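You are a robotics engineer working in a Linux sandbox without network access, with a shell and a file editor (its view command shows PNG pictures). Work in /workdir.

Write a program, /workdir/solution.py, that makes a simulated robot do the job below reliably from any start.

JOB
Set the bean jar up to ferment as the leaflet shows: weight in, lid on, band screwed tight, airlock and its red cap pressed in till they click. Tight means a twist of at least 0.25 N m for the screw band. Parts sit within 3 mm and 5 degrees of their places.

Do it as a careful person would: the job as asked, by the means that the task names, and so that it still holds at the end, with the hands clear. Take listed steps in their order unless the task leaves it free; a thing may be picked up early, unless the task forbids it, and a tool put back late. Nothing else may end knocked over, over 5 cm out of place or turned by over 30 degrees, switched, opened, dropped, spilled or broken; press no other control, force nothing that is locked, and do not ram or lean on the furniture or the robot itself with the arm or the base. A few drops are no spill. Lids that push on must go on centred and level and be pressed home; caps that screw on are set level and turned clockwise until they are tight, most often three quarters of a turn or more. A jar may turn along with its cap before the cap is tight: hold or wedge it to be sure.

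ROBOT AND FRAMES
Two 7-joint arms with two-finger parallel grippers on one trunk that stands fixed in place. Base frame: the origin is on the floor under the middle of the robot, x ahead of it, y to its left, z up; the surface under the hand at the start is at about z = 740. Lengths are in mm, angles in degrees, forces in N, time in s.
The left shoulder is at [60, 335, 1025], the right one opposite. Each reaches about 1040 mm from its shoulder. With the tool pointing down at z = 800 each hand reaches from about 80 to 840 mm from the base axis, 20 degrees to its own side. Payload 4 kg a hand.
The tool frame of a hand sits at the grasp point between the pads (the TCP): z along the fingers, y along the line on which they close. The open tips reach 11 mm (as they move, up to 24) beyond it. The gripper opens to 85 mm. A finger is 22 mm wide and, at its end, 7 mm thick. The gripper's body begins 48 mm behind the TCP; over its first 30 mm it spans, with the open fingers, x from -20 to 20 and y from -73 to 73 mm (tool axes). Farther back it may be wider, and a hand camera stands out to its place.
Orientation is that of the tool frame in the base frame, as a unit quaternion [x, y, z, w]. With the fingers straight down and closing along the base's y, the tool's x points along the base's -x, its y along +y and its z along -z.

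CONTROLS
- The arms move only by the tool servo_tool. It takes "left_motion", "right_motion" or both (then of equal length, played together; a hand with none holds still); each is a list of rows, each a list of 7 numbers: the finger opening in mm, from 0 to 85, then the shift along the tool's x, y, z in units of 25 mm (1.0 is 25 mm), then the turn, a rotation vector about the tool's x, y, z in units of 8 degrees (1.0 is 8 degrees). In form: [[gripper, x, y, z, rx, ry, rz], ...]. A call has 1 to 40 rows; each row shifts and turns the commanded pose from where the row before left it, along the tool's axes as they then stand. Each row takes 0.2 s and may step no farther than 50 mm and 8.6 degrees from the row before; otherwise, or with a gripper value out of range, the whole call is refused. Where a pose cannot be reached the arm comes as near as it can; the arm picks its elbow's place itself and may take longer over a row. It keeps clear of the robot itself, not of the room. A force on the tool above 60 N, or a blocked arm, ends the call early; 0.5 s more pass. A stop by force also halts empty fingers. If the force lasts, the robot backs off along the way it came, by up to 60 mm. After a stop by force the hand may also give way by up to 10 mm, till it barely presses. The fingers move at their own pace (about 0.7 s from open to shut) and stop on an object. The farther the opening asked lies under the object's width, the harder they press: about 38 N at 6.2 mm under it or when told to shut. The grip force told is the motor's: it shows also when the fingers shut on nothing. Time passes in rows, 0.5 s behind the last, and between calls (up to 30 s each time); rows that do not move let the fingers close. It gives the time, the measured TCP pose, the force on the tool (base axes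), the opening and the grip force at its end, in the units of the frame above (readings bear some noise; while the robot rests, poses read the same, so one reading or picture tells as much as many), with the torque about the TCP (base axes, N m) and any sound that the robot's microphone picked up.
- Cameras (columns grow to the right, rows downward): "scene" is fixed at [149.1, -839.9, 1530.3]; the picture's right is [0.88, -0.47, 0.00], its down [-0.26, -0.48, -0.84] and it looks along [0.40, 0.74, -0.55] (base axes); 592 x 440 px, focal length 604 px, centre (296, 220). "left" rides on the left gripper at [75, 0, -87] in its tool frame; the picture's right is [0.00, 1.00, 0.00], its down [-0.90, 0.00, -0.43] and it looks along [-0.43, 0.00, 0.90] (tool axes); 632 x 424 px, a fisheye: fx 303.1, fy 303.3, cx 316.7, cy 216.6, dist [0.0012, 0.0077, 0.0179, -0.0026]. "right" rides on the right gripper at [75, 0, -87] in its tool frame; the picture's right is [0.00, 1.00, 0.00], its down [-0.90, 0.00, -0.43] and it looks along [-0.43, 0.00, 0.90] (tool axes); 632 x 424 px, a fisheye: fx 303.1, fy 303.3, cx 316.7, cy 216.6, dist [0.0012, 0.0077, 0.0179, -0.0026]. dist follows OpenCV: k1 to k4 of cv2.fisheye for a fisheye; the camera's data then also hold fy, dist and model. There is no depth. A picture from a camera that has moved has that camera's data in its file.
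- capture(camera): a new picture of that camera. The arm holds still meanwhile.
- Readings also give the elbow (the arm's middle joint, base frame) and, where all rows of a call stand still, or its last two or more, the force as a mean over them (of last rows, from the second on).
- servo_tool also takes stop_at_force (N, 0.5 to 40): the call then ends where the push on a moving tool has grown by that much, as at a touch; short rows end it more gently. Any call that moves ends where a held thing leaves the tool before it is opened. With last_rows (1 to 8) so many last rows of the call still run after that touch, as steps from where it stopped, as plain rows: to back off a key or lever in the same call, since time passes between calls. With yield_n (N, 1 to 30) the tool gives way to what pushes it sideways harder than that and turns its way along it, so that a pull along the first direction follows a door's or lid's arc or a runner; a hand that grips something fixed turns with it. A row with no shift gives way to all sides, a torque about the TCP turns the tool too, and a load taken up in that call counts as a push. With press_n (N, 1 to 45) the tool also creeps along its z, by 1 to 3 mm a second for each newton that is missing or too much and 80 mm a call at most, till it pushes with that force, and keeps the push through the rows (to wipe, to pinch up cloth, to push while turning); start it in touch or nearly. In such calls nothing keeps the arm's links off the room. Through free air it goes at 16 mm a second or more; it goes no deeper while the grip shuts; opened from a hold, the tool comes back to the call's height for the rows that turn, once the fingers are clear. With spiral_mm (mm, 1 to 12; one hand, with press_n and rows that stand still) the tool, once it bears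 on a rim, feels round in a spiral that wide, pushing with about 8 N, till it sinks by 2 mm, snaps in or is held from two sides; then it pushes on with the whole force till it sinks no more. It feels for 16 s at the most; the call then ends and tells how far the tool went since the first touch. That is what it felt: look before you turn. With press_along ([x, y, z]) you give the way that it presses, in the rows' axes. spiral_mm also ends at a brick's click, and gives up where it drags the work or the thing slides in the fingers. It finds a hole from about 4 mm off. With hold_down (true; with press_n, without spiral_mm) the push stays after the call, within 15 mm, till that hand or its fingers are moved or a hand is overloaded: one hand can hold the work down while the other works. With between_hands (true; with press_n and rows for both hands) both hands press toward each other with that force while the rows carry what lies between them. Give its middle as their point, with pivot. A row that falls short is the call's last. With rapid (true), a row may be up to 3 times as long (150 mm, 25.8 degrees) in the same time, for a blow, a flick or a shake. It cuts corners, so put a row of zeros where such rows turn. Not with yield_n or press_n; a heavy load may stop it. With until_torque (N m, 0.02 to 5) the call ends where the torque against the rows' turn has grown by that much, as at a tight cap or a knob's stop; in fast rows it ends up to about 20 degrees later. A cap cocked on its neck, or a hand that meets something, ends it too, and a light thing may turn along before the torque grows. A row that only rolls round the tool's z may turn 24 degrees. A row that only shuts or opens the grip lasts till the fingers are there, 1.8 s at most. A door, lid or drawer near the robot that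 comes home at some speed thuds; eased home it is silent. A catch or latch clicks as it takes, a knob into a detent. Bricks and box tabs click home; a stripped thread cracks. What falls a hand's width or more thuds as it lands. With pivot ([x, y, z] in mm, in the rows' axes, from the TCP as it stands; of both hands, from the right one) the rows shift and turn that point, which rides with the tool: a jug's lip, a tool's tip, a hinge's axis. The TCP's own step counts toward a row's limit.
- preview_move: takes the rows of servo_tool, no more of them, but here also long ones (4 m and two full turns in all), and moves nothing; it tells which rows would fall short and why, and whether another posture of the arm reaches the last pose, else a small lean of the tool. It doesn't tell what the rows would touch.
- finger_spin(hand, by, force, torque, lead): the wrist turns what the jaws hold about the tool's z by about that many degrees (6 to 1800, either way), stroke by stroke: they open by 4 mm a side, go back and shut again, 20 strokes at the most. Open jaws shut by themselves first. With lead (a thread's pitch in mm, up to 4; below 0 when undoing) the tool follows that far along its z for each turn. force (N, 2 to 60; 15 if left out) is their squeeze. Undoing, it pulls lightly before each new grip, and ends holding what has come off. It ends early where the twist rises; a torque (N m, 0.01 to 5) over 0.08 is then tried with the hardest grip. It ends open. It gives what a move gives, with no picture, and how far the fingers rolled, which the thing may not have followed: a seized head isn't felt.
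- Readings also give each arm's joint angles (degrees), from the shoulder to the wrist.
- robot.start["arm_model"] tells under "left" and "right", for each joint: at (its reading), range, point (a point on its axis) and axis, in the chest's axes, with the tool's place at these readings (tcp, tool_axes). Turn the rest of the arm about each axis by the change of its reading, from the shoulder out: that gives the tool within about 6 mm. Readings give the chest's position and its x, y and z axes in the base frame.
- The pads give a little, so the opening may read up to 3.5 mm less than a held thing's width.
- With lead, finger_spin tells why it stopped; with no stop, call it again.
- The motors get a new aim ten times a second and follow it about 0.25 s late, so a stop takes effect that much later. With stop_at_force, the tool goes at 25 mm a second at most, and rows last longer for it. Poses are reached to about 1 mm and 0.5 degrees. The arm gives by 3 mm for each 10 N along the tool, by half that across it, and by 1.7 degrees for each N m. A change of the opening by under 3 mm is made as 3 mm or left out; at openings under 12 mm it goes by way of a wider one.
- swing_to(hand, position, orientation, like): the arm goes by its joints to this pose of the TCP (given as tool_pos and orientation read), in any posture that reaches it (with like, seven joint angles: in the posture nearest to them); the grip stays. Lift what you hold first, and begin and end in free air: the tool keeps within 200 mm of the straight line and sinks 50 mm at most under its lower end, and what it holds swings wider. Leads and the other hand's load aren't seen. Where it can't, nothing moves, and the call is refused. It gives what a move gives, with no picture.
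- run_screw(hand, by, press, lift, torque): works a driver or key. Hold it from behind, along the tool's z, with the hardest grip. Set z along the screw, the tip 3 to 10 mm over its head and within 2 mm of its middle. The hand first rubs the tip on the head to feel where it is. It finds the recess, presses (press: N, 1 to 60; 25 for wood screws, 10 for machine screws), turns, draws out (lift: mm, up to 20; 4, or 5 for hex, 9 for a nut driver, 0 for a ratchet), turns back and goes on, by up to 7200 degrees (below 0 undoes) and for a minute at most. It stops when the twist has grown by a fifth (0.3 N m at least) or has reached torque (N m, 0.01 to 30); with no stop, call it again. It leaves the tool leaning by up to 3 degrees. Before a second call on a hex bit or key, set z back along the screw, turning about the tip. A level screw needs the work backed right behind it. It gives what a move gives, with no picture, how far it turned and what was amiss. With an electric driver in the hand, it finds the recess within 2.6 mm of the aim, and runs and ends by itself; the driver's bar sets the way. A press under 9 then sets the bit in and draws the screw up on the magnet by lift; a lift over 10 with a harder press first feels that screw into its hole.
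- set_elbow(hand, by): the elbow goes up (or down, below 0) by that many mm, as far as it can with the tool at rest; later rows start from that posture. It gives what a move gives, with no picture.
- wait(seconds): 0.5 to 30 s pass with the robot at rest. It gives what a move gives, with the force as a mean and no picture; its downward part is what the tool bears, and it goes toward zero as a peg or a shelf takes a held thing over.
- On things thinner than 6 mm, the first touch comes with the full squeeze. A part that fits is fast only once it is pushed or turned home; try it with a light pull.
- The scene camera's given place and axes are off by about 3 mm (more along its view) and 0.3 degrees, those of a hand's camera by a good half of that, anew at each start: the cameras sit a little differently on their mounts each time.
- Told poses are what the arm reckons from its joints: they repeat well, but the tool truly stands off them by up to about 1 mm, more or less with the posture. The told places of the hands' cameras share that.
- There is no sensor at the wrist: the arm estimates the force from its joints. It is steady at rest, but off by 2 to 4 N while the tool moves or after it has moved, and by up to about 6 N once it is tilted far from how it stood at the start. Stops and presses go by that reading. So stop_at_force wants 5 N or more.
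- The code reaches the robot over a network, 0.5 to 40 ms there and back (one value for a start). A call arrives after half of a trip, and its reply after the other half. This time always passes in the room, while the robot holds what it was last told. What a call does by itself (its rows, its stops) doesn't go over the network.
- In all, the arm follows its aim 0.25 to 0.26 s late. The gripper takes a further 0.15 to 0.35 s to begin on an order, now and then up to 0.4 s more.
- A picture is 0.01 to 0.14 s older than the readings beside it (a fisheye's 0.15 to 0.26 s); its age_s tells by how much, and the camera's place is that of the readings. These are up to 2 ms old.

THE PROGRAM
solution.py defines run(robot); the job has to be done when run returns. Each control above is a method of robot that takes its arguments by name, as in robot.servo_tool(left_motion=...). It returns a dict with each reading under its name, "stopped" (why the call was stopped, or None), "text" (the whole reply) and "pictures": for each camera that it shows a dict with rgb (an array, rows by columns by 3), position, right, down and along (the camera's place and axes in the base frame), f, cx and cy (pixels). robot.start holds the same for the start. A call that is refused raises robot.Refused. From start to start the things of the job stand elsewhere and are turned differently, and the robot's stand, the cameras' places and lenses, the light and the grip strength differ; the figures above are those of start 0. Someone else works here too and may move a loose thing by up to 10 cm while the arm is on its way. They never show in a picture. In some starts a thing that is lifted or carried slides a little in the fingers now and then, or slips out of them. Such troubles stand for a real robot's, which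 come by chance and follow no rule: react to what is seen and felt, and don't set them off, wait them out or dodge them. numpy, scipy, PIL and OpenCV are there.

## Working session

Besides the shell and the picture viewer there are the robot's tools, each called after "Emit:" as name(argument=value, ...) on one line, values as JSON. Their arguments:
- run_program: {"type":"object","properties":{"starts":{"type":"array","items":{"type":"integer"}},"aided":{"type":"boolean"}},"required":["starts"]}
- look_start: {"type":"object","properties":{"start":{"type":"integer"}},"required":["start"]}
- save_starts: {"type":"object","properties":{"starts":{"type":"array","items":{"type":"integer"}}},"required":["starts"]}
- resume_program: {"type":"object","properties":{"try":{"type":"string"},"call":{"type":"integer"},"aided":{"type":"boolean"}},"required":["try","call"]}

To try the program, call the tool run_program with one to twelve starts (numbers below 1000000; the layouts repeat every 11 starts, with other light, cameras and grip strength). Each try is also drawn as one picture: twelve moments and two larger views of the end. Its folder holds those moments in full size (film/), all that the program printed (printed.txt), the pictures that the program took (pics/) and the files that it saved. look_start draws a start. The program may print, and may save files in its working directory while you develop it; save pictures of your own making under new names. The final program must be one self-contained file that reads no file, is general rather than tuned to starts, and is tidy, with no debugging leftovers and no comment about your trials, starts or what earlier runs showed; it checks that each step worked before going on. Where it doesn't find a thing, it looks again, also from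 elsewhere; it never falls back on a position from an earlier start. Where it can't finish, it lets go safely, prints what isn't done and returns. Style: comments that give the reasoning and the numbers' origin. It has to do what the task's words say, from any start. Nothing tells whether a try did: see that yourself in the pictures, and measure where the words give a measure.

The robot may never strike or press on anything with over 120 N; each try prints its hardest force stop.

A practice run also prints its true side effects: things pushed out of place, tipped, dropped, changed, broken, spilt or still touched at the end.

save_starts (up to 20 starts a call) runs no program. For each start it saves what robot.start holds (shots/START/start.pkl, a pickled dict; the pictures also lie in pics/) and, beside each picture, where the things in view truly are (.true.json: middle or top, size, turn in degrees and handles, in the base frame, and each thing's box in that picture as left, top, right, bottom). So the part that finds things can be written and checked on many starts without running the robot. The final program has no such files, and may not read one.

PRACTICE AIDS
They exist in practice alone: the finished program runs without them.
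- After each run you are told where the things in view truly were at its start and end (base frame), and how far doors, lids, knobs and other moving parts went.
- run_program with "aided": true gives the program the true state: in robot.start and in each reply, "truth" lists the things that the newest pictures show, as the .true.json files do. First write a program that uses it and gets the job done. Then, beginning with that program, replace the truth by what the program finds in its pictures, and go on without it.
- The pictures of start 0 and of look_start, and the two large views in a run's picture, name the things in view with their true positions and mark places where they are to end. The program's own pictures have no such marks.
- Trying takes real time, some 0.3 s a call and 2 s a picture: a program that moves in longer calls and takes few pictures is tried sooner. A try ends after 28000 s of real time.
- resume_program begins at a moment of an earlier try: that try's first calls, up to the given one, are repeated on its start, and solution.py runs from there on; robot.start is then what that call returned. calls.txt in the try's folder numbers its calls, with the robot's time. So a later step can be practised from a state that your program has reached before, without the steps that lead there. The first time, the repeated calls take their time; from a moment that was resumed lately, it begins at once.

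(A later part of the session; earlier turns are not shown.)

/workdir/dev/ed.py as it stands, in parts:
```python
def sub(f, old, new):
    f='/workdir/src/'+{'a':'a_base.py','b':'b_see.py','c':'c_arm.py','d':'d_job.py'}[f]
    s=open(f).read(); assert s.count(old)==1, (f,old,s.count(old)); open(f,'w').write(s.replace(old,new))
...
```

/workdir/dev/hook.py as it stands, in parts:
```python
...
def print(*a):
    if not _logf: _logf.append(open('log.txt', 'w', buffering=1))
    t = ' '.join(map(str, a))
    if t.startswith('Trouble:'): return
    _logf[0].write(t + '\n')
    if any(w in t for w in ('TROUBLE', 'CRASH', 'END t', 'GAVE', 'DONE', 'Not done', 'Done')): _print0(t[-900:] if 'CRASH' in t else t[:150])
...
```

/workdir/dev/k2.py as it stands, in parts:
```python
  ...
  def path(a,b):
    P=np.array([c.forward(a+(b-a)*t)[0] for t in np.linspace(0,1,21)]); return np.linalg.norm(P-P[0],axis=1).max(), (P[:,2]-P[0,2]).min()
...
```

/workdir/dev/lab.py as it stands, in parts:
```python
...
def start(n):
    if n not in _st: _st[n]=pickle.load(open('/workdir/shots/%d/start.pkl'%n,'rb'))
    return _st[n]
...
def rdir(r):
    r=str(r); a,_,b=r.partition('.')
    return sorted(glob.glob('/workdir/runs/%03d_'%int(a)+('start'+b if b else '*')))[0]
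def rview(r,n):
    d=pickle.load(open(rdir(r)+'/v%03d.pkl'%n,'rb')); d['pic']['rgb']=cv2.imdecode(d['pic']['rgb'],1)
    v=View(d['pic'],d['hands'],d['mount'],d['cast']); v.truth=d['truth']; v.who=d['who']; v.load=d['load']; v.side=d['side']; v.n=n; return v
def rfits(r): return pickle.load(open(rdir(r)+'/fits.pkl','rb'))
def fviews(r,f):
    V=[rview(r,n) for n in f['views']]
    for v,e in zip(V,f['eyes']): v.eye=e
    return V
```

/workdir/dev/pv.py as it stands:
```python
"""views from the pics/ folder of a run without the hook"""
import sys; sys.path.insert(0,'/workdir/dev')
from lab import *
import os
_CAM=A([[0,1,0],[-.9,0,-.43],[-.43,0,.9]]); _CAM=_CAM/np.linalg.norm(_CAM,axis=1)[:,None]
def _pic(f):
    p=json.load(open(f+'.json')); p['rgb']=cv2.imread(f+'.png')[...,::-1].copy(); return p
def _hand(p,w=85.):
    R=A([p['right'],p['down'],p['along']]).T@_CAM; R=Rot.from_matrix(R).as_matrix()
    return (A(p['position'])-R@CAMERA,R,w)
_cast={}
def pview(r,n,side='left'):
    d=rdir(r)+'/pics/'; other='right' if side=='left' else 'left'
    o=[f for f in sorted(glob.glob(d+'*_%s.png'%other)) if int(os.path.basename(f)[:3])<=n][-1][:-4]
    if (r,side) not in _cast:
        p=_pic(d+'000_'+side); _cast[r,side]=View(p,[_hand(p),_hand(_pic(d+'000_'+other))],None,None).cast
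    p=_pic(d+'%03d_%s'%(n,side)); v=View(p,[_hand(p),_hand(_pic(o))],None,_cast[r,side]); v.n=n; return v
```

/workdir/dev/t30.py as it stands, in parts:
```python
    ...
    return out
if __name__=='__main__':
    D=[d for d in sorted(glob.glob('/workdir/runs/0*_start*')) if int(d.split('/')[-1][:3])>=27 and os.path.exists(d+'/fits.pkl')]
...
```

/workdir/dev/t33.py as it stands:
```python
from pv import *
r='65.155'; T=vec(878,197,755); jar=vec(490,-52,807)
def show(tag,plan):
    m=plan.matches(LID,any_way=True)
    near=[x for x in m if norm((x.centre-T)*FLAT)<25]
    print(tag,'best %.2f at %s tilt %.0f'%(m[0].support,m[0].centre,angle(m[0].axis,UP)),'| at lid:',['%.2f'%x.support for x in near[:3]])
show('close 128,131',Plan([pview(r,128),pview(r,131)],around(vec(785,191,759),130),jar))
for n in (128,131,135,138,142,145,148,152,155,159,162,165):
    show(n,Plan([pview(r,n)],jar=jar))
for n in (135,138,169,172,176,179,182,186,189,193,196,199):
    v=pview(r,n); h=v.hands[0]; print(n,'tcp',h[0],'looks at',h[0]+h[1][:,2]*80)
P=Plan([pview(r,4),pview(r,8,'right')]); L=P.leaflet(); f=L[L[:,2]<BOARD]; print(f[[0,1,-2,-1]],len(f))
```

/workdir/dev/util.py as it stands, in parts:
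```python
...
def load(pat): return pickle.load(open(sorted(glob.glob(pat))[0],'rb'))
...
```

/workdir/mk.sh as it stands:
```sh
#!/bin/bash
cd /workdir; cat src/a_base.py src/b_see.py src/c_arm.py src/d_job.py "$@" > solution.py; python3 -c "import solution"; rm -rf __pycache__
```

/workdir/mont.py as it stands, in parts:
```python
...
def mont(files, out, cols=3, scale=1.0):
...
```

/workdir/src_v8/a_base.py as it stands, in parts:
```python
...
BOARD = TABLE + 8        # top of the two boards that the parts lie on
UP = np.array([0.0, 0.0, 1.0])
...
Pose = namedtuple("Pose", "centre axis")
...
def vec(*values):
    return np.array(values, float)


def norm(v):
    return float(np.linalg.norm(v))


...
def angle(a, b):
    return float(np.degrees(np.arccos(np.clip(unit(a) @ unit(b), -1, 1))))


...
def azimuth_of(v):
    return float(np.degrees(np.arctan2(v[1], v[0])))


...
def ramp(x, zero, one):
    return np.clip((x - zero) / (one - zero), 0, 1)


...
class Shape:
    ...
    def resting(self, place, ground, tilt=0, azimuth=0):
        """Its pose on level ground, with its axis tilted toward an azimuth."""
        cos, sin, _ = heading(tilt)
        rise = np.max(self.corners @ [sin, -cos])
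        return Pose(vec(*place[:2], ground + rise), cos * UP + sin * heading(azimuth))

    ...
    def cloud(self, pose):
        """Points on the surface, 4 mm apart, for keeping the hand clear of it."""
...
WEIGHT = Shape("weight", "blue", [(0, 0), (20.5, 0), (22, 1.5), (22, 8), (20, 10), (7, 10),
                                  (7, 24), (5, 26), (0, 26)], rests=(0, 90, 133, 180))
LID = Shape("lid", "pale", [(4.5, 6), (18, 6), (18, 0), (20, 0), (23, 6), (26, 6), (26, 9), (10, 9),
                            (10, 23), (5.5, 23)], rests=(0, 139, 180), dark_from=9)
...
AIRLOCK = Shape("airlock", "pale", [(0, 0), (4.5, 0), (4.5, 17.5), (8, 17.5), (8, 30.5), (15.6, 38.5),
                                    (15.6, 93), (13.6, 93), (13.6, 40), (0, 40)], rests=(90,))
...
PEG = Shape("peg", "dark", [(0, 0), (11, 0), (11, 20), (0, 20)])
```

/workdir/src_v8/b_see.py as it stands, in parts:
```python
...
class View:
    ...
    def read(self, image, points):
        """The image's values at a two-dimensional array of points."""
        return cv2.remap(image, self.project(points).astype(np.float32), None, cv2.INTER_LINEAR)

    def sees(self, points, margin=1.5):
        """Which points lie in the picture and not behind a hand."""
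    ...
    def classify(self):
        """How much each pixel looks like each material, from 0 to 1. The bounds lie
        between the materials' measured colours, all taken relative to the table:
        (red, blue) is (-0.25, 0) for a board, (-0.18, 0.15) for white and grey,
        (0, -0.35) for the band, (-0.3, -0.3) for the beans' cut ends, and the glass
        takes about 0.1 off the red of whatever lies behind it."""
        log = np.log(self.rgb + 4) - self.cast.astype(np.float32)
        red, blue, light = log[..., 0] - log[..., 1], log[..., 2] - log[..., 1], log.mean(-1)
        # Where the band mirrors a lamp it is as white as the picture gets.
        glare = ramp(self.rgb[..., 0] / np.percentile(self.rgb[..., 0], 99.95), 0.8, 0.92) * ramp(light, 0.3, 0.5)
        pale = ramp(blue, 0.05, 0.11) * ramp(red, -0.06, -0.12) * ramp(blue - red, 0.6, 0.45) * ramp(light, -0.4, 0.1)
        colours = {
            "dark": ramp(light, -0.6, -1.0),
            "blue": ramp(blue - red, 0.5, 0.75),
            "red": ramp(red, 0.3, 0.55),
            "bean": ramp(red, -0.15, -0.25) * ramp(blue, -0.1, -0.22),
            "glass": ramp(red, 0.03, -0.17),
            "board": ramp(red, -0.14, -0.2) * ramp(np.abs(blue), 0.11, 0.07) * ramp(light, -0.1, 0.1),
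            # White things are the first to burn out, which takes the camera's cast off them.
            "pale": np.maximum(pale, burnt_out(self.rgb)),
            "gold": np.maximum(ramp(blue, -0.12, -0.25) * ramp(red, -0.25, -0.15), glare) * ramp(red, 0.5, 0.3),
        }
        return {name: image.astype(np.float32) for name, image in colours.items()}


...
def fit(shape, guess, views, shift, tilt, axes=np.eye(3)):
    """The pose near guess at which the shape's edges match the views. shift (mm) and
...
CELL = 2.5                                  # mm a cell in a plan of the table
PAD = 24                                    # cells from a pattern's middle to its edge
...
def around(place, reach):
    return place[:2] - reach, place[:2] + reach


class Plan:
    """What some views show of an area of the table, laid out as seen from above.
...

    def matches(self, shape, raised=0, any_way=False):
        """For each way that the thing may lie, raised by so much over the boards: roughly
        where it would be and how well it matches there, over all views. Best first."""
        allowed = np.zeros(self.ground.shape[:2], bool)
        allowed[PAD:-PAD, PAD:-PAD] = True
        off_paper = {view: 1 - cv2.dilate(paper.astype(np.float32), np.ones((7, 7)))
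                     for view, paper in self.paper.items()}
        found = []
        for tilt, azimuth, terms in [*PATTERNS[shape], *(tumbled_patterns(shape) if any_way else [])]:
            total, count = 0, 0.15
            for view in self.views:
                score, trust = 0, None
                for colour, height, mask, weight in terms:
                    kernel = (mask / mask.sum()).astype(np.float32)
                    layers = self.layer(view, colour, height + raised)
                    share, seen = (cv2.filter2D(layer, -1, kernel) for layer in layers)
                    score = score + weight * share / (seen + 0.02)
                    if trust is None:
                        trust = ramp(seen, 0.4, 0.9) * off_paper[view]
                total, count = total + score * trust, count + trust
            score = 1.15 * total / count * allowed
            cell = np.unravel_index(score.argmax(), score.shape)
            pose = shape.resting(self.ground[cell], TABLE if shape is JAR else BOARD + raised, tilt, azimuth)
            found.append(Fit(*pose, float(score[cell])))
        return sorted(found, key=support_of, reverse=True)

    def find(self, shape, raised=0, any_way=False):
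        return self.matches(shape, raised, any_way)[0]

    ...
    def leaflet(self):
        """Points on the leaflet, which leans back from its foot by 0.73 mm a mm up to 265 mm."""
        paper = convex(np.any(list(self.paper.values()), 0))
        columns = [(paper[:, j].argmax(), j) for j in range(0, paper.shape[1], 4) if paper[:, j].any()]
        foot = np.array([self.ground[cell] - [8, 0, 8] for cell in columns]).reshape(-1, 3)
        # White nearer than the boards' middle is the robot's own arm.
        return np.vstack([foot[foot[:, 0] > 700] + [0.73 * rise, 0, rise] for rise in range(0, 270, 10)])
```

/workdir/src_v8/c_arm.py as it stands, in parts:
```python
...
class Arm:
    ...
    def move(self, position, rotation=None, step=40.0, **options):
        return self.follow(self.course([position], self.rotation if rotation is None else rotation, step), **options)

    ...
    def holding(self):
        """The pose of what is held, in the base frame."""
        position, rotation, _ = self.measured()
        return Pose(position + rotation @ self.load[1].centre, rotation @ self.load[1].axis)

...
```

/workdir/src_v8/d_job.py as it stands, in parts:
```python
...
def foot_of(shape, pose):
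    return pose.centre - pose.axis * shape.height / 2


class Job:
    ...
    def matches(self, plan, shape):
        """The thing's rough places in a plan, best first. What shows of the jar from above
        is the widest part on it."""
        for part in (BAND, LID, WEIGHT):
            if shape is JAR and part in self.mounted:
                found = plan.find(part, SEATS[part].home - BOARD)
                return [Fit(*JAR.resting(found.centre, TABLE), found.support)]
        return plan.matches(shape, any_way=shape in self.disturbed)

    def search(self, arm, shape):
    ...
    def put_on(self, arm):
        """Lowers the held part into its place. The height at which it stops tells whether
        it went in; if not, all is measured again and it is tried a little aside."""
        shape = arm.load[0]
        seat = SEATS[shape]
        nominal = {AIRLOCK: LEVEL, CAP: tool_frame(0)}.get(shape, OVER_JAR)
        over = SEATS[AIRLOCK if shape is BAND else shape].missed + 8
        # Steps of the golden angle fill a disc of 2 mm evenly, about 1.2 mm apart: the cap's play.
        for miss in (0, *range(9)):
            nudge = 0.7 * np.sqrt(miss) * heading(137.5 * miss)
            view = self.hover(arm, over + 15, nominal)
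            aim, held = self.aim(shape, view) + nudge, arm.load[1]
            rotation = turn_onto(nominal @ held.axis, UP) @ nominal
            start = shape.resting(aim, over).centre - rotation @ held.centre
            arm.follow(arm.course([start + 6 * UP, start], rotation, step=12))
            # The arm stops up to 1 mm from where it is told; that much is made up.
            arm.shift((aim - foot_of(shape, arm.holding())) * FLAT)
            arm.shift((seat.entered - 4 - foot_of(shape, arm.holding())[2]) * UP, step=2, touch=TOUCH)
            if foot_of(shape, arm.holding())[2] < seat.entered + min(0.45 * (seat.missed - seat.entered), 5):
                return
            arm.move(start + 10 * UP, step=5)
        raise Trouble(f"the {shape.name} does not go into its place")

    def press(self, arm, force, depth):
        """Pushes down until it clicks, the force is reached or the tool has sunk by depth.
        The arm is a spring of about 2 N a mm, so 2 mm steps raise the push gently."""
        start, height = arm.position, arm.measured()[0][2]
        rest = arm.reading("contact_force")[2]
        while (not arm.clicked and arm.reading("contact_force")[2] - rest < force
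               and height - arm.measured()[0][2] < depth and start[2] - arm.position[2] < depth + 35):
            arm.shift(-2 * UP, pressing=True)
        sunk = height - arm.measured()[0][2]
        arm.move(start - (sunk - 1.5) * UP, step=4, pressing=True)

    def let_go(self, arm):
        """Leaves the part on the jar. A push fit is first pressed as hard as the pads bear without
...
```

View /workdir/view/a.png

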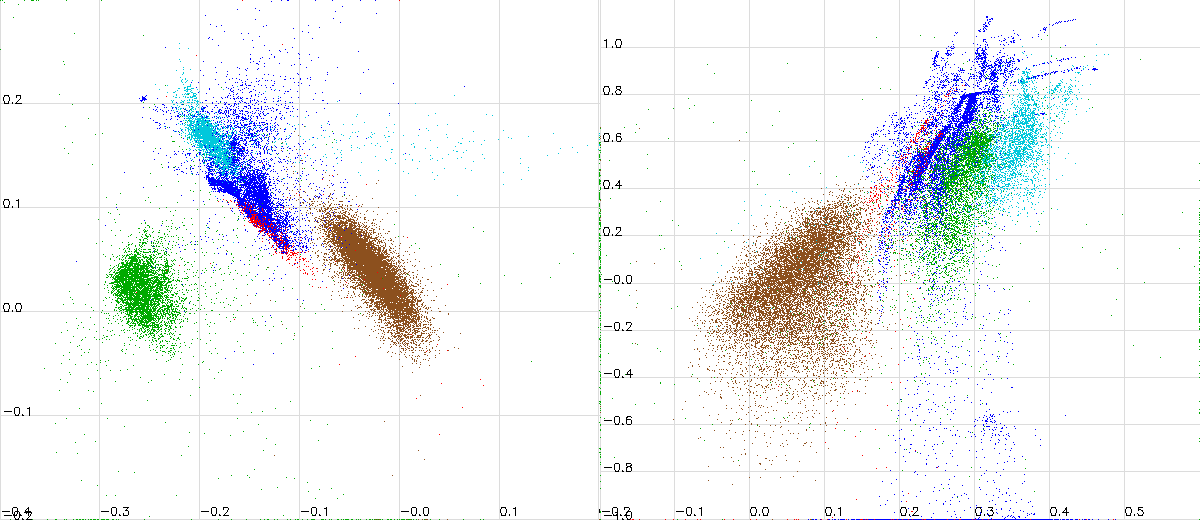

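```bash
cd /workdir && cat dev/ed.py && cat > /tmp/e.py <<'E'
import sys; sys.path.insert(0,'/workdir/dev')
from ed import sub
sub('b','''        pale = ramp(blue, 0.05, 0.11) * ramp(red, -0.06, -0.12) * ramp(blue - red, 0.6, 0.45) * ramp(light, -0.4, 0.1)
''','''        # Light thrown back by the table warms white to as far as (-0.11, 0.05), but it stays bright.
        warmed = ramp(blue, 0.02, 0.05) * ramp(blue + red, -0.17, -0.11) * ramp(light, 0.15, 0.35)
        pale = (np.maximum(ramp(blue, 0.05, 0.11), warmed) * ramp(red, -0.06, -0.12)
                * ramp(blue - red, 0.6, 0.45) * ramp(light, -0.4, 0.1))
''')
sub('b','''    def matches(self, shape, raised=0, any_way=False):
        """For each way that the thing may lie, raised by so much over the boards: roughly
        where it would be and how well it matches there, over all views. Best first."""
        allowed = np.zeros(self.ground.shape[:2], bool)
        allowed[PAD:-PAD, PAD:-PAD] = True
''','''    def matches(self, shape, raised=0, any_way=False, taken=()):
        """For each way that the thing may lie, raised by so much over the boards: roughly
        where it would be and how well it matches there, over all views. Best first.
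        taken holds points on other things; no part is thin enough to lie within 15 mm of them."""
        allowed = np.zeros(self.ground.shape[:2], np.uint8)
        allowed[PAD:-PAD, PAD:-PAD] = 1
        for point in taken:
            row, column, _ = (point - self.ground[0, 0]) / CELL
            cv2.circle(allowed, (round(column), round(row)), round(15 / CELL), 0, -1)
''')
sub('d','''        return plan.matches(shape, any_way=shape in self.disturbed)
''','''        # A corner of the leaflet or the airlock's cup may match an overturned lid better than the lid does.
        alike = [other.cloud(pose) for other, pose in self.places.items()
                 if other is not shape and other.colour == shape.colour]
        return plan.matches(shape, any_way=shape in self.disturbed, taken=np.vstack([self.leaflet, *alike]))
''')
sub('d','''            if foot_of(shape, arm.holding())[2] < seat.entered + min(0.45 * (seat.missed - seat.entered), 5):
                return
''','''            if foot_of(shape, arm.holding())[2] < seat.entered + min(0.45 * (seat.missed - seat.entered), 5):
                return
            # The airlock's stem catches in the grommet's mouth nearly as high as it would land
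            # beside it. But from there 12 N take it 5 mm further, and beside it nothing gives.
            if shape is AIRLOCK and self.press(arm, 15, 4) > 3:
                return
''')
sub('d','''        """Pushes down until it clicks, the force is reached or the tool has sunk by depth.
        The arm is a spring of about 2 N a mm, so 2 mm steps raise the push gently."""''','''        """Pushes down until it clicks, the force is reached or the tool has sunk by depth, and gives
        how far it sank. The arm is a spring of about 2 N a mm, so 2 mm steps raise the push gently."""''')
sub('d','''        arm.move(start - (sunk - 1.5) * UP, step=4, pressing=True)
''','''        arm.move(start - (sunk - 1.5) * UP, step=4, pressing=True)
        return sunk
''')
E
python3 /tmp/e.py && diff -r src src_v8 | grep -c '^[<>]'; cd dev; sed -i 's/m=plan.matches(LID,any_way=True)/m=plan.matches(LID,any_way=True,taken=TAKEN)/; s/^def show/P=Plan([pview(r,4),pview(r,8,"right")]); TAKEN=np.vstack([P.leaflet(),AIRLOCK.cloud(P.find(AIRLOCK))])\ndef show/' t33.py; sed -i '/^for n in (135,138,169/,$d' t33.py; cat >> t33.py <<'E'
V=[pview(r,189),pview(r,193)]
m=Plan(V,around(T,130),jar).matches(LID,any_way=True,taken=TAKEN)
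F=[(g,fit(LID,g,V,shift=(5,5,4),tilt=(10,10,10))) for g in m]
for g,f in sorted(F,key=lambda x:-x[1].merit)[:4]: print('%.2f'%g.support,g.centre,round(angle(g.axis,UP)),round(azimuth_of(g.axis)),'-> s %.2f m %.0f'%(f.support,f.merit),f.centre,round(angle(f.axis,UP)),round(azimuth_of(f.axis)))
print('best %.2f'%m[0].support)
E
python3 t33.py
```

```text
def sub(f, old, new):
    f='/workdir/src/'+{'a':'a_base.py','b':'b_see.py','c':'c_arm.py','d':'d_job.py'}[f]
    s=open(f).read(); assert s.count(old)==1, (f,old,s.count(old)); open(f,'w').write(s.replace(old,new))
def between(f, start, end, new):
    f='/workdir/src/'+{'a':'a_base.py','b':'b_see.py','c':'c_arm.py','d':'d_job.py'}[f]
    s=open(f).read(); assert s.count(start)==1,(start,s.count(start)); i=s.index(start); j=s.index(end,i+1); open(f,'w').write(s[:i]+new+s[j:])
31
close 128,131 best 0.72 at [880.   196.   763.24] tilt 139 | at lid: ['0.72', '0.72', '0.72']
128 best 0.49 at [877.5  195.   763.24] tilt 139 | at lid: ['0.49', '0.48', '0.48']
131 best 0.88 at [880.   195.   763.24] tilt 139 | at lid: ['0.88', '0.88', '0.88']
135 best 0.43 at [880.   197.5  763.24] tilt 139 | at lid: ['0.43', '0.43', '0.42']
138 best 0.62 at [875.   200.   763.24] tilt 139 | at lid: ['0.62', '0.61', '0.59']
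142 best 0.79 at [877.5  197.5  763.24] tilt 139 | at lid: ['0.79', '0.78', '0.78']
145 best 0.39 at [262.5 115.  759.5] tilt 0 | at lid: []
148 best 0.66 at [570.  127.5 759.5] tilt 0 | at lid: []
152 best 0.86 at [870.   200.   763.24] tilt 139 | at lid: ['0.86', '0.86', '0.81']
155 best 0.92 at [877.5  202.5  763.24] tilt 139 | at lid: ['0.92', '0.92', '0.89']
159 best 0.61 at [877.5  195.   763.24] tilt 139 | at lid: ['0.61', '0.61', '0.60']
162 best 0.63 at [882.5  200.   763.24] tilt 139 | at lid: ['0.63', '0.63', '0.62']
165 best 0.57 at [885.   200.   763.24] tilt 139 | at lid: ['0.57', '0.56', '0.56']
0.64 [873.   192.   763.24] 139 -150 -> s 0.78 m 92 [879.84 198.07 758.69] 141 -135
0.63 [875.5  194.5  763.24] 139 -120 -> s 0.77 m 88 [879.85 198.05 758.66] 141 -134
0.63 [873.   197.   763.24] 139 180 -> s 0.80 m 76 [879.83 198.11 758.75] 141 -135
0.63 [878.   192.   763.24] 139 -90 -> s 0.75 m 63 [879.86 198.04 758.63] 141 -134
best 0.64
```

```bash
cd /workdir/dev && nproc && cat > t36.py <<'E'
from pv import *
import multiprocessing as mp
cv2.setNumThreads(1)
OLD={}
for f in sorted(glob.glob('/workdir/src_v8/[a-c]_*.py')): exec(compile(open(f).read(),f,'exec'),OLD)
def old(v):
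    o=OLD['View'](v.picture,v.hands,None,v.cast); o.eye=v.eye; return o
def one(r):
    out=dict(r=r,fits=[],close=[])
    V=[rview(r,0),rview(r,1)]; P=Plan(V); Q=OLD['Plan']([old(v) for v in V]); L=P.leaflet(); L0=Q.leaflet()
    out['leaf']=(len(L)//27,len(L0)//27,L[:,0].min(),L0[:,0].min())
    found={n:P.find(globals()[n]) for n in ('WEIGHT','LID','BAND','AIRLOCK','CAP')}
    out['find']={n:(found[n].support,Q.find(OLD[n]).support,norm(found[n].centre-Q.find(OLD[n]).centre)) for n in ('LID','AIRLOCK')}
    out['peg']=(P.find(PEG).support,Q.find(OLD['PEG']).support)
    out['gap']=min(cdist(f.centre[None,:2],L[:,:2]).min() for f in found.values() if f.support>.75)
    seen=set()
    for f in rfits(r):
        key=(f['shape'],f['who'],tuple(f['views']))
        if f['shape'] not in('LID','AIRLOCK') or key in seen or -1 in f['views']: continue
        seen.add(key); W=fviews(r,f); g=Pose(*f['guess'])
        a=fit(globals()[f['shape']],g,W,f['shift'],f['tilt'],f['axes'])
        out['fits'].append((f['shape'],f['who'].split('<')[0],f['fit'][2],a.support,norm(a.centre-f['fit'][0]),angle(a.axis,f['fit'][1]),f['views']))
    return out
if __name__=='__main__':
    runs=[d.split('/')[-1].replace('_start','.') for d in sorted(glob.glob('/workdir/runs/06[02346]_*'))]
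    R=mp.Pool(4).map(one,runs); pickle.dump(R,open('t36.pkl','wb'))
    a=A([o['leaf'] for o in R]); print('leaflet columns new-old',np.percentile(a[:,0]-a[:,1],[0,50,100]),'min x new-old',np.percentile(a[:,2]-a[:,3],[0,50,100]))
    print('gap part-leaflet',np.percentile([o['gap'] for o in R],[0,10,50]))
    for n in('LID','AIRLOCK'): a=A([o['find'][n] for o in R]); print(n,'find new',np.percentile(a[:,0],[0,10,50]),'old',np.percentile(a[:,1],[0,10,50]),'moved',a[:,2].max())
    a=A([o['peg'] for o in R]); print('peg',np.abs(a[:,0]-a[:,1]).max())
    import collections; G=collections.defaultdict(list)
    for o in R:
        for f in o['fits']:
            G[f[:2]].append(f[2:6])
            if (f[2]>.45)!=(f[3]>.45) or (f[2]>.45 and (f[4]>1 or f[5]>3)): print('  ',o['r'],f[:2],'%.2f -> %.2f d %.1f a %.1f'%f[2:6],f[6])
    for k,v in sorted(G.items()):
        v=A(v); ok=v[:,0]>.45
        if ok.any(): print(k,len(v),'support change',np.percentile(v[ok,1]-v[ok,0],[0,50,100]),'shift',np.percentile(v[ok,2],[50,95]))
E
time OMP_NUM_THREADS=1 timeout 560 python3 t36.py
```

```text
2
leaflet columns new-old [-9.  1. 17.] min x new-old [-132.5   -2.5   85. ]
gap part-leaflet [32.1  44.6  99.93]
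LID find new [1.02 1.05 1.1 ] old [0.73 0.89 1.08] moved 2.5
AIRLOCK find new [0.84 0.88 0.94] old [0.84 0.86 0.94] moved 3.5355339059327378
peg 0.002024233341217041
   062.133 ('LID', 'look_closely') 0.44 -> 0.48 d 1.1 a 2.5 [27, 28]
   062.133 ('LID', 'look_closely') 0.42 -> 0.94 d 3.3 a 16.7 [32, 33]
('AIRLOCK', 'aim') 35 support change [0. 0. 0.] shift [0.01 0.09]
('AIRLOCK', 'check_seat') 63 support change [-0.06  0.    0.06] shift [0.02 0.11]
('AIRLOCK', 'grasp') 94 support change [-0.09  0.    0.14] shift [0.   0.13]
('AIRLOCK', 'lies_straight') 167 support change [-0.12  0.    0.06] shift [0.   0.03]
('AIRLOCK', 'look_closely') 53 support change [-0.08  0.    0.02] shift [0.01 0.06]
('LID', 'aim') 41 support change [-0.02  0.    0.01] shift [0.04 0.24]
('LID', 'check_seat') 41 support change [-0.01  0.    0.01] shift [0.01 0.04]
('LID', 'grasp') 90 support change [-0.02  0.    0.02] shift [0.01 0.13]
('LID', 'lies_straight') 86 support change [-0.02  0.02  0.19] shift [0.02 0.07]
('LID', 'look_closely') 45 support change [-0.01  0.    0.01] shift [0.01 0.08]
real	7m56.218s
user	15m10.017s
sys	0m4.404s
```

```bash
cd /workdir/dev && cat > t37.py <<'E'
from t36 import *
R=pickle.load(open('t36.pkl','rb'))
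print([(o['r'],int(o['leaf'][2]),int(o['leaf'][3])) for o in R if abs(o['leaf'][2]-o['leaf'][3])>8])
R.sort(key=lambda o:o['leaf'][2]-o['leaf'][3]); ims=[]
for o in R[:3]+R[-1:]:
    r=o['r']; V=[rview(r,0),rview(r,1)]; P=Plan(V); Q=OLD['Plan']([old(v) for v in V])
    im=0;w=0
    for v in V: s=v.sees(P.ground)[...,None]; im=im+v.read(v.rgb,P.ground)*s; w=w+s
    im=(im/(w+1e-3))[...,::-1].astype(np.uint8).copy()
    for L,c in((Q.leaflet(),(255,0,0)),(P.leaflet(),(0,0,255))):
        for p in L[L[:,2]<BOARD]: a,b,_=(p-P.ground[0,0])/CELL; cv2.circle(im,(int(b),int(a)),3 if c[0] else 1,c,-1)
    im=im[::-1,::-1][:230].copy(); cv2.putText(im,r,(5,15),0,.5,(0,255,255)); ims.append(im)
mont(ims,'/workdir/view/a.png',2)
E
python3 t37.py
```

```text
[('060.1011', 757, 744), ('060.1023', 857, 877), ('060.1090', 834, 844), ('062.123', 844, 759), ('062.124', 702, 834), ('062.130', 812, 734), ('063.144', 717, 739), ('064.1011', 729, 747), ('064.1022', 734, 704)]
```

View /workdir/view/a.png

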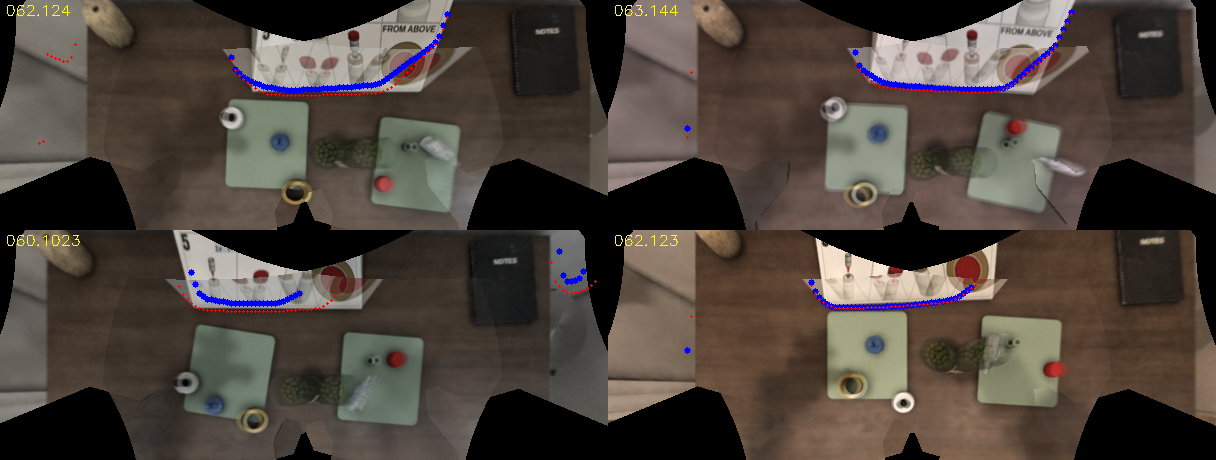

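```bash
cd /workdir && cat > dev/res155.py <<'E'

# ======== development: resumes try 065_start155 after the lid's slip, hands parked, weight in the jar
_run1 = run
def run(robot):
    s = dict(robot.start); first = _pk.load(open('/workdir/shots/155/start.pkl', 'rb'))
    robot.start['arm_model'] = first['arm_model']
    for k in ('chest position', 'chest axes'): robot.start.setdefault(k, first[k])
    robot.start['pictures'] = {c: robot.capture(camera=c)['pictures'][c] for c in ('left', 'right')}
    _init0 = Job.__init__
    def _jinit(self, robot):
        _init0(self, robot)
        self.mounted.add(WEIGHT); self.disturbed.add(LID); self.jar_home = vec(657, -66, 807)
    Job.__init__ = _jinit
    _survey0 = Job.survey
    def _survey(self):
        _survey0(self); self.places.pop(WEIGHT, None); self.places[LID] = LID.resting(vec(785, 191, 0), BOARD)
    Job.survey = _survey
    _run1(robot)
E
./mk.sh dev/hook.py dev/res155.py; sed -n 170,182p runs/065_start155/calls.txt; ls shots/155 2>&1; grep -n "arm_model" dev/*.py | head -5
```

```text
170 240.5 s capture
171 244.9 s servo_tool
172 246.2 s servo_tool
173 247.5 s servo_tool
174 250.0 s servo_tool
175 255.1 s swing_to
176 258.1 s swing_to
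177 259.5 s servo_tool
178 261.0 s servo_tool
179 261.7 s servo_tool
180 263.2 s servo_tool
181 264.2 s wait
182 264.2 s capture
ls: cannot access 'shots/155': No such file or directory
dev/k1.py:4:C={h:Chain(d['arm_model'][h],A(d['chest position'])) for h in('left','right')}
dev/k2.py:7:  c=Chain(s['arm_model'][side],np.array(s['chest position']),np.array(s['chest axes']))
dev/k3.py:4:    s=start(n); ch=Chain(s['arm_model']['right'],A(s['chest position'],float),A(s['chest axes'],float))
dev/mkslid.py:18:        start = dict(robot.start); start.setdefault('arm_model', _MODEL)
dev/mkslid.py:29:''' % (cases, {k:{kk:np.array(vv).tolist() for kk,vv in v.items()} for k,v in s['arm_model'].items() if k in ('left','right')}))
```

Emit:
save_starts(starts=[155])

```text
shots/155: start.pkl, pics/000_scene.true.json, pics/000_right.true.json, pics/000_left.true.json
```

Emit:
resume_program(try="065_start155", call=179)

```text
start 155: the program ran to its end; ended at 1119 s after 571 calls; force stops 0; side effects: none; picture: runs/068_start155/film.png
truly, at the start (base frame, mm): bean jar middle [657.0, -66.0, 807.0], turned -110.0 degrees; pickle weight middle [725.0, 83.0, 761.0], turned -40.0 degrees; vented lid middle [785.0, 191.0, 759.0], turned 16.0 degrees; screw band middle [577.0, 122.0, 757.0], turned 121.0 degrees; airlock middle [648.0, -342.0, 764.0], turned 165.0 degrees; airlock cap middle [740.0, -255.0, 755.0], turned 86.0 degrees; pale green board middle [689.0, 114.0, 744.0], turned -93.0 degrees
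truly, at the end (base frame, mm): bean jar middle [658.0, -71.0, 807.0], turned -113.0 degrees; pickle weight middle [657.0, -71.0, 855.0], turned -41.0 degrees; vented lid middle [659.0, -71.0, 880.0], turned 115.0 degrees; screw band middle [658.0, -71.0, 871.0], turned -89.0 degrees; airlock middle [648.0, -342.0, 764.0], turned 165.0 degrees; airlock cap middle [740.0, -255.0, 755.0], turned 86.0 degrees; pale green peg board middle [654.0, -258.0, 754.0], turned -102.0 degrees; pale green board middle [689.0, 114.0, 744.0], turned -93.0 degrees
 382.2 #91 TROUBLE locate<grasp: the lid is not made out anywhere
 445.4 #136 TROUBLE locate<grasp: the lid is not made out anywhere
 496.7 #176 TROUBLE locate<grasp: the lid is not made out anywhere
 548.9 #216 TROUBLE locate<grasp: the lid is not made out anywhere
 601.1 #256 TROUBLE locate<grasp: the lid is not made out anywhere
 870.1 #410 TROUBLE check_seat<tighten: the screw band does not sit on the jar as it should
 884.1 #423 TROUBLE check_seat<stack: the screw band does not sit on the jar as it should
 904.5 #440 TROUBLE grasp<pick_up: the left arm was stopped: stopped in row 4 (left hand): the arm was blocked; the commanded pose is now the measured
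 906.7 #441 TROUBLE back_off<recover: the left arm was stopped: stopped in row 6 (left hand): the arm was blocked; the commanded pose is now the measu
 908.9 #442 TROUBLE back_off<recover: the left arm was stopped: stopped in row 6 (left hand): the arm was blocked; the commanded pose is now the measu
 908.9 #442 TROUBLE back_off<recover: the screw band slipped out of the fingers
1005.2 #504 TROUBLE check_seat<tighten: the screw band does not sit on the jar as it should
1018.4 #517 TROUBLE check_seat<stack: the screw band does not sit on the jar as it should
Not done: screw the band on tight, clear the way for the airlock, press the airlock in, press the red cap on.
END t 1119 calls 569 pics 146
```

```bash
cd /workdir && head -40 runs/068_start155/log.txt | cut -c1-170; echo ...; awk '$1>820 && $1<910' runs/068_start155/log.txt | cut -c1-175 | head -50; cd dev; python3 - <<'E'
from lab import *
for r in ('68.155','66.155'):
    for n in (0,1,5,6,7,8): 
        v=rview(r,n); d=pickle.load(open(rdir(r)+'/v%03d.pkl'%n,'rb')); print(r,n,v.side,d['mount'],np.exp(v.cast))
E
```

```text
 268.3   find weight  survey<manage s 0.00 c [150.0 -760.0 761.0] 
 268.3   find lid     survey<manage s 0.49 c [872.5 192.5 759.5] 
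 268.3   find ew band survey<manage s 0.98 c [577.5 122.5 757.0] 
 268.3   find airlock survey<manage s 0.94 c [647.5 -345.0 763.6] 
 268.3   find red cap survey<manage s 1.05 c [740.0 -250.0 755.5] 
 268.3   find weight  matches<survey s 0.00 c [150.0 -760.0 855.0] 
 279.9   find weight  matches<search s 0.00 c [150.0 -760.0 855.0] 
 282.5   find weight  matches<search s 0.98 c [482.5 -37.5 855.0] 
 288.1   find weight  matches<find_jar s 0.79 c [477.5 -40.0 855.0] 
 288.1   fit0 jar     sight_jar<find_jar v[4, 5] s 0.70 m 68 c [481.1 -40.1 807.7] d [3.6 -0.1 0.2] tilt 0.1 
 302.7   fit1 jar     sight_jar<take_jar v[6] s 0.74 m 56 c [479.4 -39.2 807.9] d [-1.7 0.9 0.4] tilt 0.0 
 306.1   fit2 jar     sight_jar<take_jar v[7] s 0.75 m 64 c [479.5 -39.7 807.8] d [0.1 -0.5 0.3] tilt 0.1 
 308.6   fit3 jar     sight_jar<take_jar v[8] s 0.76 m 83 c [479.9 -39.9 807.6] d [0.4 -0.1 0.1] tilt 0.0 
 311.1   fit4 jar     sight_jar<take_jar v[9] s 0.71 m 64 c [479.5 -40.5 807.8] d [-0.5 -0.6 0.3] tilt 0.0 
 320.0   fit5 weight  check_seat<stack v[10, 11] s 0.30 m -16 c [480.8 -40.1 856.5] d [1.3 0.4 1.5] tilt 0.4 
 320.0   fit6 weight  check_seat<stack v[10, 11] s 0.48 m 7 c [481.2 -39.8 855.8] d [1.8 0.7 0.8] tilt 1.2 
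 375.3   find peg     look_closely<locate s 0.78 c [812.5 175.0 758.0] 
 382.2 #91 TROUBLE locate<grasp: the lid is not made out anywhere
 426.3   find peg     look_closely<locate s 0.71 c [812.5 175.0 758.0] 
 445.4 #136 TROUBLE locate<grasp: the lid is not made out anywhere
 478.3   find peg     look_closely<locate s 0.69 c [812.5 177.5 758.0] 
 496.7 #176 TROUBLE locate<grasp: the lid is not made out anywhere
 548.9 #216 TROUBLE locate<grasp: the lid is not made out anywhere
 582.0   find peg     look_closely<locate s 0.68 c [812.5 177.5 758.0] 
 601.1 #256 TROUBLE locate<grasp: the lid is not made out anywhere
 644.8   find peg     look_closely<locate s 0.79 c [812.5 180.0 758.0] 
 644.8   fit7 lid     look_closely<locate v[81, 82] s 0.79 m 96 c [878.6 197.6 756.2] d [6.1 5.1 -7.1] tilt 141.0 
 644.8   fit8 lid     look_closely<locate v[81, 82] s 0.25 m -145 c [882.4 201.7 762.2] d [4.9 6.7 -1.1] tilt 141.5 
 644.8   fit9 lid     look_closely<locate v[81, 82] s 0.31 m -154 c [880.7 202.5 751.7] d [3.2 5.0 -11.5] tilt 118.4 
 644.8   fit10 lid     look_closely<locate v[81, 82] s 0.71 m 72 c [878.6 197.5 756.1] d [3.6 5.0 -7.2] tilt 140.9 
 644.8   fit11 lid     look_closely<locate v[81, 82] s 0.18 m -106 c [879.6 198.2 756.6] d [4.6 3.2 -6.7] tilt 154.1 
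 644.8   fit12 lid     look_closely<locate v[81, 82] s 0.82 m 85 c [878.5 197.6 756.3] d [8.5 2.6 -7.0] tilt 141.1 
 644.8   fit13 lid     look_closely<locate v[81, 82] s 0.24 m -200 c [881.1 203.9 759.4] d [6.1 8.9 -3.9] tilt 131.0 
 644.8   fit14 lid     look_closely<locate v[81, 82] s 0.70 m 43 c [878.6 197.5 756.0] d [3.6 7.5 -7.2] tilt 140.9 
 644.8   fit15 lid     look_closely<locate v[81, 82] s 0.82 m 49 c [878.5 197.8 756.5] d [6.0 -2.2 -6.7] tilt 141.4 
 644.8   fit16 lid     look_closely<locate v[81, 82] s 0.18 m -111 c [879.6 198.2 756.6] d [2.1 0.7 -6.7] tilt 153.7 
 644.8   fit17 lid     look_closely<locate v[81, 82] s 0.25 m -136 c [878.7 201.4 760.9] d [1.2 6.4 -2.3] tilt 148.4 
 644.8   fit18 lid     look_closely<locate v[81, 82] s 0.28 m -126 c [881.7 197.0 758.0] d [1.7 7.0 -5.2] tilt 135.5 
 644.8   fit19 lid     look_closely<locate v[81, 82] s 0.58 m -54 c [878.6 197.9 752.8] d [3.6 2.9 -6.7] tilt 151.3 
 644.8   fit20 lid     look_closely<locate v[81, 82] s 0.18 m -124 c [876.7 197.3 757.7] d [-0.8 -2.7 -1.8] tilt 20.5 
...
 853.1 #395 l finger_spin tighten<manage pos [481.3 -41.0 889.0] F [1.0 -1.0 2.3] w 74.4 J [20, 49, -43, 74, 34, 70, 83] | the twist at the wrist rose to the torque asked for 
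 863.4   fit73 ew band check_seat<tighten v[108, 109] s 0.16 m -176 c [481.4 -36.9 865.1] d [0.0 -1.4 -6.4] tilt 0.6 
 863.4   fit74 ew band check_seat<tighten v[108, 109] s 0.73 m 148 c [480.8 -41.2 872.0] d [-0.6 -5.7 0.5] tilt 0.4 
 863.4   fit75 ew band check_seat<tighten v[108, 109] s 0.14 m -185 c [481.5 -37.1 866.5] d [0.1 -1.7 -9.5] tilt 0.1 
 863.4   fit76 ew band check_seat<tighten v[108, 109] s 0.73 m 153 c [480.8 -41.2 872.1] d [-0.5 -5.7 -3.9] tilt 0.2 
 870.1   fit77 ew band check_seat<tighten v[110, 111] s 0.13 m -168 c [481.8 -37.2 876.7] d [0.5 -1.8 5.2] tilt 0.6 
 870.1   fit78 ew band check_seat<tighten v[110, 111] s 0.76 m 195 c [480.9 -40.9 872.0] d [-0.4 -5.4 0.5] tilt 0.7 
 870.1   fit79 ew band check_seat<tighten v[110, 111] s 0.12 m -182 c [481.6 -36.8 877.8] d [0.3 -1.3 1.8] tilt 0.5 
 870.1   fit80 ew band check_seat<tighten v[110, 111] s 0.78 m 190 c [481.0 -40.8 872.2] d [-0.4 -5.4 -3.8] tilt 0.9 
 870.1 #410 TROUBLE check_seat<tighten: the screw band does not sit on the jar as it should
 878.1   fit81 ew band check_seat<stack v[112, 113] s 0.18 m -189 c [481.4 -36.9 864.9] d [0.1 -1.4 -6.6] tilt 0.5 
 878.1   fit82 ew band check_seat<stack v[112, 113] s 0.70 m 165 c [481.1 -41.3 872.1] d [-0.3 -5.9 0.6] tilt 0.5 
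 878.1   fit83 ew band check_seat<stack v[112, 113] s 0.20 m -163 c [481.6 -37.4 865.9] d [0.2 -1.9 -10.1] tilt 0.3 
 878.1   fit84 ew band check_seat<stack v[112, 113] s 0.70 m 161 c [481.1 -41.4 872.2] d [-0.2 -5.9 -3.8] tilt 0.3 
 884.1   fit85 ew band check_seat<stack v[114, 115] s 0.12 m -188 c [481.9 -37.2 877.5] d [0.6 -1.7 6.0] tilt 0.4 
 884.1   fit86 ew band check_seat<stack v[114, 115] s 0.74 m 190 c [481.1 -41.0 872.7] d [-0.2 -5.5 1.2] tilt 1.2 
 884.1   fit87 ew band check_seat<stack v[114, 115] s 0.11 m -180 c [481.9 -36.8 878.5] d [0.5 -1.4 2.5] tilt 0.5 
 884.1   fit88 ew band check_seat<stack v[114, 115] s 0.72 m 188 c [481.3 -40.9 873.1] d [-0.1 -5.4 -2.9] tilt 1.5 
 884.1   find ew band check_seat<stack s 0.84 c [483.8 -40.5 884.0] 
 884.1   fit89 ew band check_seat<stack v[114, 115] s 0.72 m 187 c [481.2 -41.0 872.8] d [-2.7 -0.5 -11.2] tilt 1.4 
 884.1 #423 TROUBLE check_seat<stack: the screw band does not sit on the jar as it should
 891.5   fit90 ew band look_closely<locate v[116, 117] s 0.64 m 147 c [481.0 -41.2 872.6] d [-0.2 -0.2 -0.2] tilt 0.5 
 891.5   grasp screw band pos [481.0 -41.3 886.5] cam az -80 lean 1 askew 0 width 62 (0.4 s)
 896.8   fit91 ew band grasp<pick_up v[118] s 0.87 m 106 c [481.1 -41.3 872.2] d [0.2 -0.1 -0.4] tilt 0.2 
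 900.7   fit92 ew band grasp<pick_up v[119] s 0.80 m 132 c [481.1 -41.6 872.2] d [0.1 -0.4 -0.3] tilt 0.4 
 904.5 #440 l servo_tool grasp<pick_up pos [478.6 -38.1 901.5] F [-2.3 0.0 -1.4] w 60.4 J [28, 45, -27, 70, 20, 71, 25] | stopped in row 4 (left hand): the arm was blocked; th
 904.5 #440 TROUBLE grasp<pick_up: the left arm was stopped: stopped in row 4 (left hand): the arm was blocked; the commanded pose is now the measured one
 906.7 #441 l servo_tool back_off<recover pos [475.8 -35.7 916.8] F [-2.7 1.3 -4.2] w 60.8 J [29, 46, -26, 66, 18, 77, 26] | stopped in row 6 (left hand): the arm was blocked;
 906.7 #441 TROUBLE back_off<recover: the left arm was stopped: stopped in row 6 (left hand): the arm was blocked; the commanded pose is now the measured one
 908.9 #442 l servo_tool back_off<recover pos [473.1 -32.8 931.6] F [-0.6 0.6 -3.8] w 60.8 J [29, 47, -26, 61, 17, 84, 26] | stopped in row 6 (left hand): the arm was blocked;
 908.9 #442 TROUBLE back_off<recover: the left arm was stopped: stopped in row 6 (left hand): the arm was blocked; the commanded pose is now the measured one
 908.9 #442 TROUBLE back_off<recover: the screw band slipped out of the fingers
68.155 0 left None [138.92 116.73 106.1 ]
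68.155 1 right None [141.73 119.56 109.23]
68.155 5 right [ 77.74   1.9  -88.3 ] [141.73 119.56 109.23]
68.155 6 right [ 77.74   1.9  -88.3 ] [141.73 119.56 109.23]
68.155 7 right [ 77.74   1.9  -88.3 ] [141.73 119.56 109.23]
68.155 8 right [ 77.74   1.9  -88.3 ] [141.73 119.56 109.23]
66.155 0 left None [130.6  108.46  96.55]
66.155 1 right None [109.5   88.02  76.56]
66.155 5 right [ 77.72   1.91 -88.51] [109.5   88.02  76.56]
66.155 6 right [ 77.72   1.91 -88.51] [109.5   88.02  76.56]
66.155 7 right [ 77.72   1.91 -88.51] [109.5   88.02  76.56]
66.155 8 right [ 77.72   1.91 -88.51] [109.5   88.02  76.56]
```

```bash
cd /workdir && awk '$1>645 && $1<853' runs/068_start155/log.txt | grep -v -E "look_closely|lies_straight" | cut -c1-150; cd dev; cat > t38.py <<'E'
from pv import *
r='68.155'; T=vec(878,197,755); jar=vec(480,-40,807)
P=Plan([rview(r,0),rview(r,1)]); TAKEN=np.vstack([P.leaflet(),AIRLOCK.cloud(P.find(AIRLOCK))])
n=12
while n<48:
    v=rview(r,n)
    if v.who.startswith('close'):
        V=[v,rview(r,n+1)]; h=[w.hands[0] for w in V]; at=(h[0][0]+h[1][0])/2+80*h[0][1][:,2]
        m=Plan(V,around(at,130),jar).matches(LID,any_way=True,taken=TAKEN); print(n,'close at',at.round(),'%.2f'%m[0].support,m[0].centre); n+=2
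    else:
        m=Plan([v],jar=jar).matches(LID,any_way=True,taken=TAKEN); print(n,'over %.2f'%m[0].support,m[0].centre); n+=1
E
python3 t38.py
```

```text
 655.3   fit21 lid     grasp<pick_up v[83] s 0.70 m 10 c [878.3 197.3 755.5] d [-0.3 -0.2 0.3] tilt 140.0 
 659.2   fit22 lid     grasp<pick_up v[84] s 0.55 m -25 c [879.2 197.6 755.6] d [0.7 0.1 0.4] tilt 139.5 
 684.4   grasp lid pos [495.0 281.1 775.1] cam az -10 lean 0 askew 0 width 20 (0.2 s)
 693.6   fit40 lid     grasp<pick_up v[88] s 0.96 m 104 c [495.1 281.4 752.1] d [0.1 0.3 0.6] tilt 0.4 
 697.4   fit41 lid     grasp<pick_up v[89] s 0.96 m 75 c [494.9 281.0 751.4] d [-0.1 -0.1 -0.1] tilt 0.5 
 708.5   fit48 jar     sight_jar<aim v[91] s 0.65 m 119 c [480.0 -40.9 807.6] d [0.5 -0.5 0.1] tilt 0.0 
 708.5   fit49 weight  aim<put_on v[91] s 0.89 m 72 c [481.1 -40.9 855.7] d [1.1 0.1 0.7] tilt 1.7 
 714.2   DESCENT lid foot [-0.8 -0.2 881.6] -> [-0.5 0.0 869.3]
 723.0   fit50 lid     check_seat<stack v[92, 93] s 1.00 m 209 c [480.5 -40.7 881.6] d [0.5 0.2 1.1] tilt 0.4 
 723.0   fit51 lid     check_seat<stack v[92, 93] s 1.00 m 210 c [480.5 -40.8 881.6] d [0.6 0.2 1.1] tilt 0.8 
 728.2   grasp screw band pos [574.1 122.5 770.7] cam az -0 lean 16 askew 0 width 62 (0.2 s)
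 734.0   fit53 ew band grasp<pick_up v[96] s 0.89 m 122 c [577.2 122.4 757.0] d [-0.6 -0.0 -0.2] tilt 15.8 
 737.9   fit54 ew band grasp<pick_up v[97] s 0.95 m 162 c [577.2 122.3 757.3] d [-0.7 -0.1 0.1] tilt 15.4 
 750.0   fit61 grommet sight_jar<aim v[99] s 0.79 m 19 c [480.1 -40.7 885.0] d [0.1 0.3 -0.0] tilt 0.0 
 750.0   fit62 lid     aim<put_on v[99] s 0.89 m 79 c [480.3 -40.7 881.9] d [0.2 -0.1 1.4] tilt 0.4 
 758.0   DESCENT screw band foot [-0.8 0.1 899.8] -> [-0.3 -0.8 868.9]
 767.6   fit63 ew band check_seat<stack v[100, 101] s 0.76 m 173 c [480.0 -40.7 877.9] d [-0.2 -0.0 6.4] tilt 0.2 
 767.6   fit64 ew band check_seat<stack v[100, 101] s 0.77 m 174 c [479.9 -40.7 877.9] d [-0.2 -0.0 6.4] tilt 0.6 
 767.6   fit65 ew band check_seat<stack v[100, 101] s 0.77 m 173 c [480.0 -40.7 878.0] d [-0.1 -0.0 2.0] tilt 0.3 
 767.6   fit66 ew band check_seat<stack v[100, 101] s 0.77 m 175 c [480.0 -40.7 878.0] d [-0.1 -0.0 2.0] tilt 0.6 
 776.6   find ew band matches<find_jar s 0.94 c [477.6 -43.2 871.5] 
 776.6   fit67 grommet sight_jar<find_jar v[102, 103] s 0.80 m 62 c [480.4 -39.5 885.0] d [2.8 3.7 0.0] tilt 0.0 
 790.7   fit68 grommet sight_jar<take_jar v[104] s 0.32 m -26 c [479.8 -38.2 885.5] d [-0.6 1.3 0.5] tilt 0.0 
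 790.7   fit69 ew band sight_jar<take_jar v[104] s 0.73 m 4 c [480.2 -37.3 878.7] d [-0.2 2.2 0.7] tilt 0.1 
 794.1   fit70 grommet sight_jar<take_jar v[105] s 0.35 m -17 c [480.4 -37.6 885.0] d [0.2 -0.3 0.0] tilt 0.0 
 796.5   fit71 grommet sight_jar<take_jar v[106] s 0.35 m -13 c [479.9 -37.6 885.0] d [-0.5 0.0 0.0] tilt 0.0 
 798.9   fit72 grommet sight_jar<take_jar v[107] s 0.81 m 24 c [481.3 -35.4 885.9] d [1.4 2.1 0.9] tilt 0.0 
12 close at [785. 192. 759.] 0.63 [877.64 197.34 763.24]
14 close at [878. 198. 763.] 0.54 [872.64 190.42 763.24]
16 over 0.74 [875.   195.   763.24]
17 over 0.36 [260.  115.  759.5]
18 over 0.65 [570.  127.5 759.5]
19 over 0.80 [867.5  202.5  763.24]
20 over 0.88 [875.   202.5  763.24]
21 over 0.47 [865.  185.  759.5]
22 over 0.59 [880.   200.   763.24]
23 over 0.50 [882.5  200.   763.24]
24 close at [875. 204. 763.] 0.55 [872.65 191.89 763.24]
26 close at [571. 129. 758.] 0.34 [568.16 114.43 759.5 ]
28 over 0.75 [875.   195.   763.24]
29 over 0.40 [260.  115.  759.5]
30 over 0.62 [570.  127.5 759.5]
31 over 0.81 [867.5  202.5  763.24]
32 over 0.91 [877.5  202.5  763.24]
33 close at [878. 202. 764.] 0.53 [875.73 194.15 763.24]
35 over 0.47 [865.  185.  759.5]
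36 over 0.58 [880.   200.   763.24]
37 over 0.51 [882.5  200.   763.24]
38 close at [570. 127. 760.] 0.34 [567.77 114.68 759.5 ]
40 over 0.80 [875.   195.   763.24]
41 over 0.37 [260.  115.  759.5]
42 over 0.60 [570.  127.5 759.5]
43 over 0.80 [867.5  202.5  763.24]
44 over 0.90 [877.5  202.5  763.24]
45 close at [877. 203. 763.] 0.54 [874.54 195.24 763.24]
47 over 0.47 [865.  185.  759.5]
```

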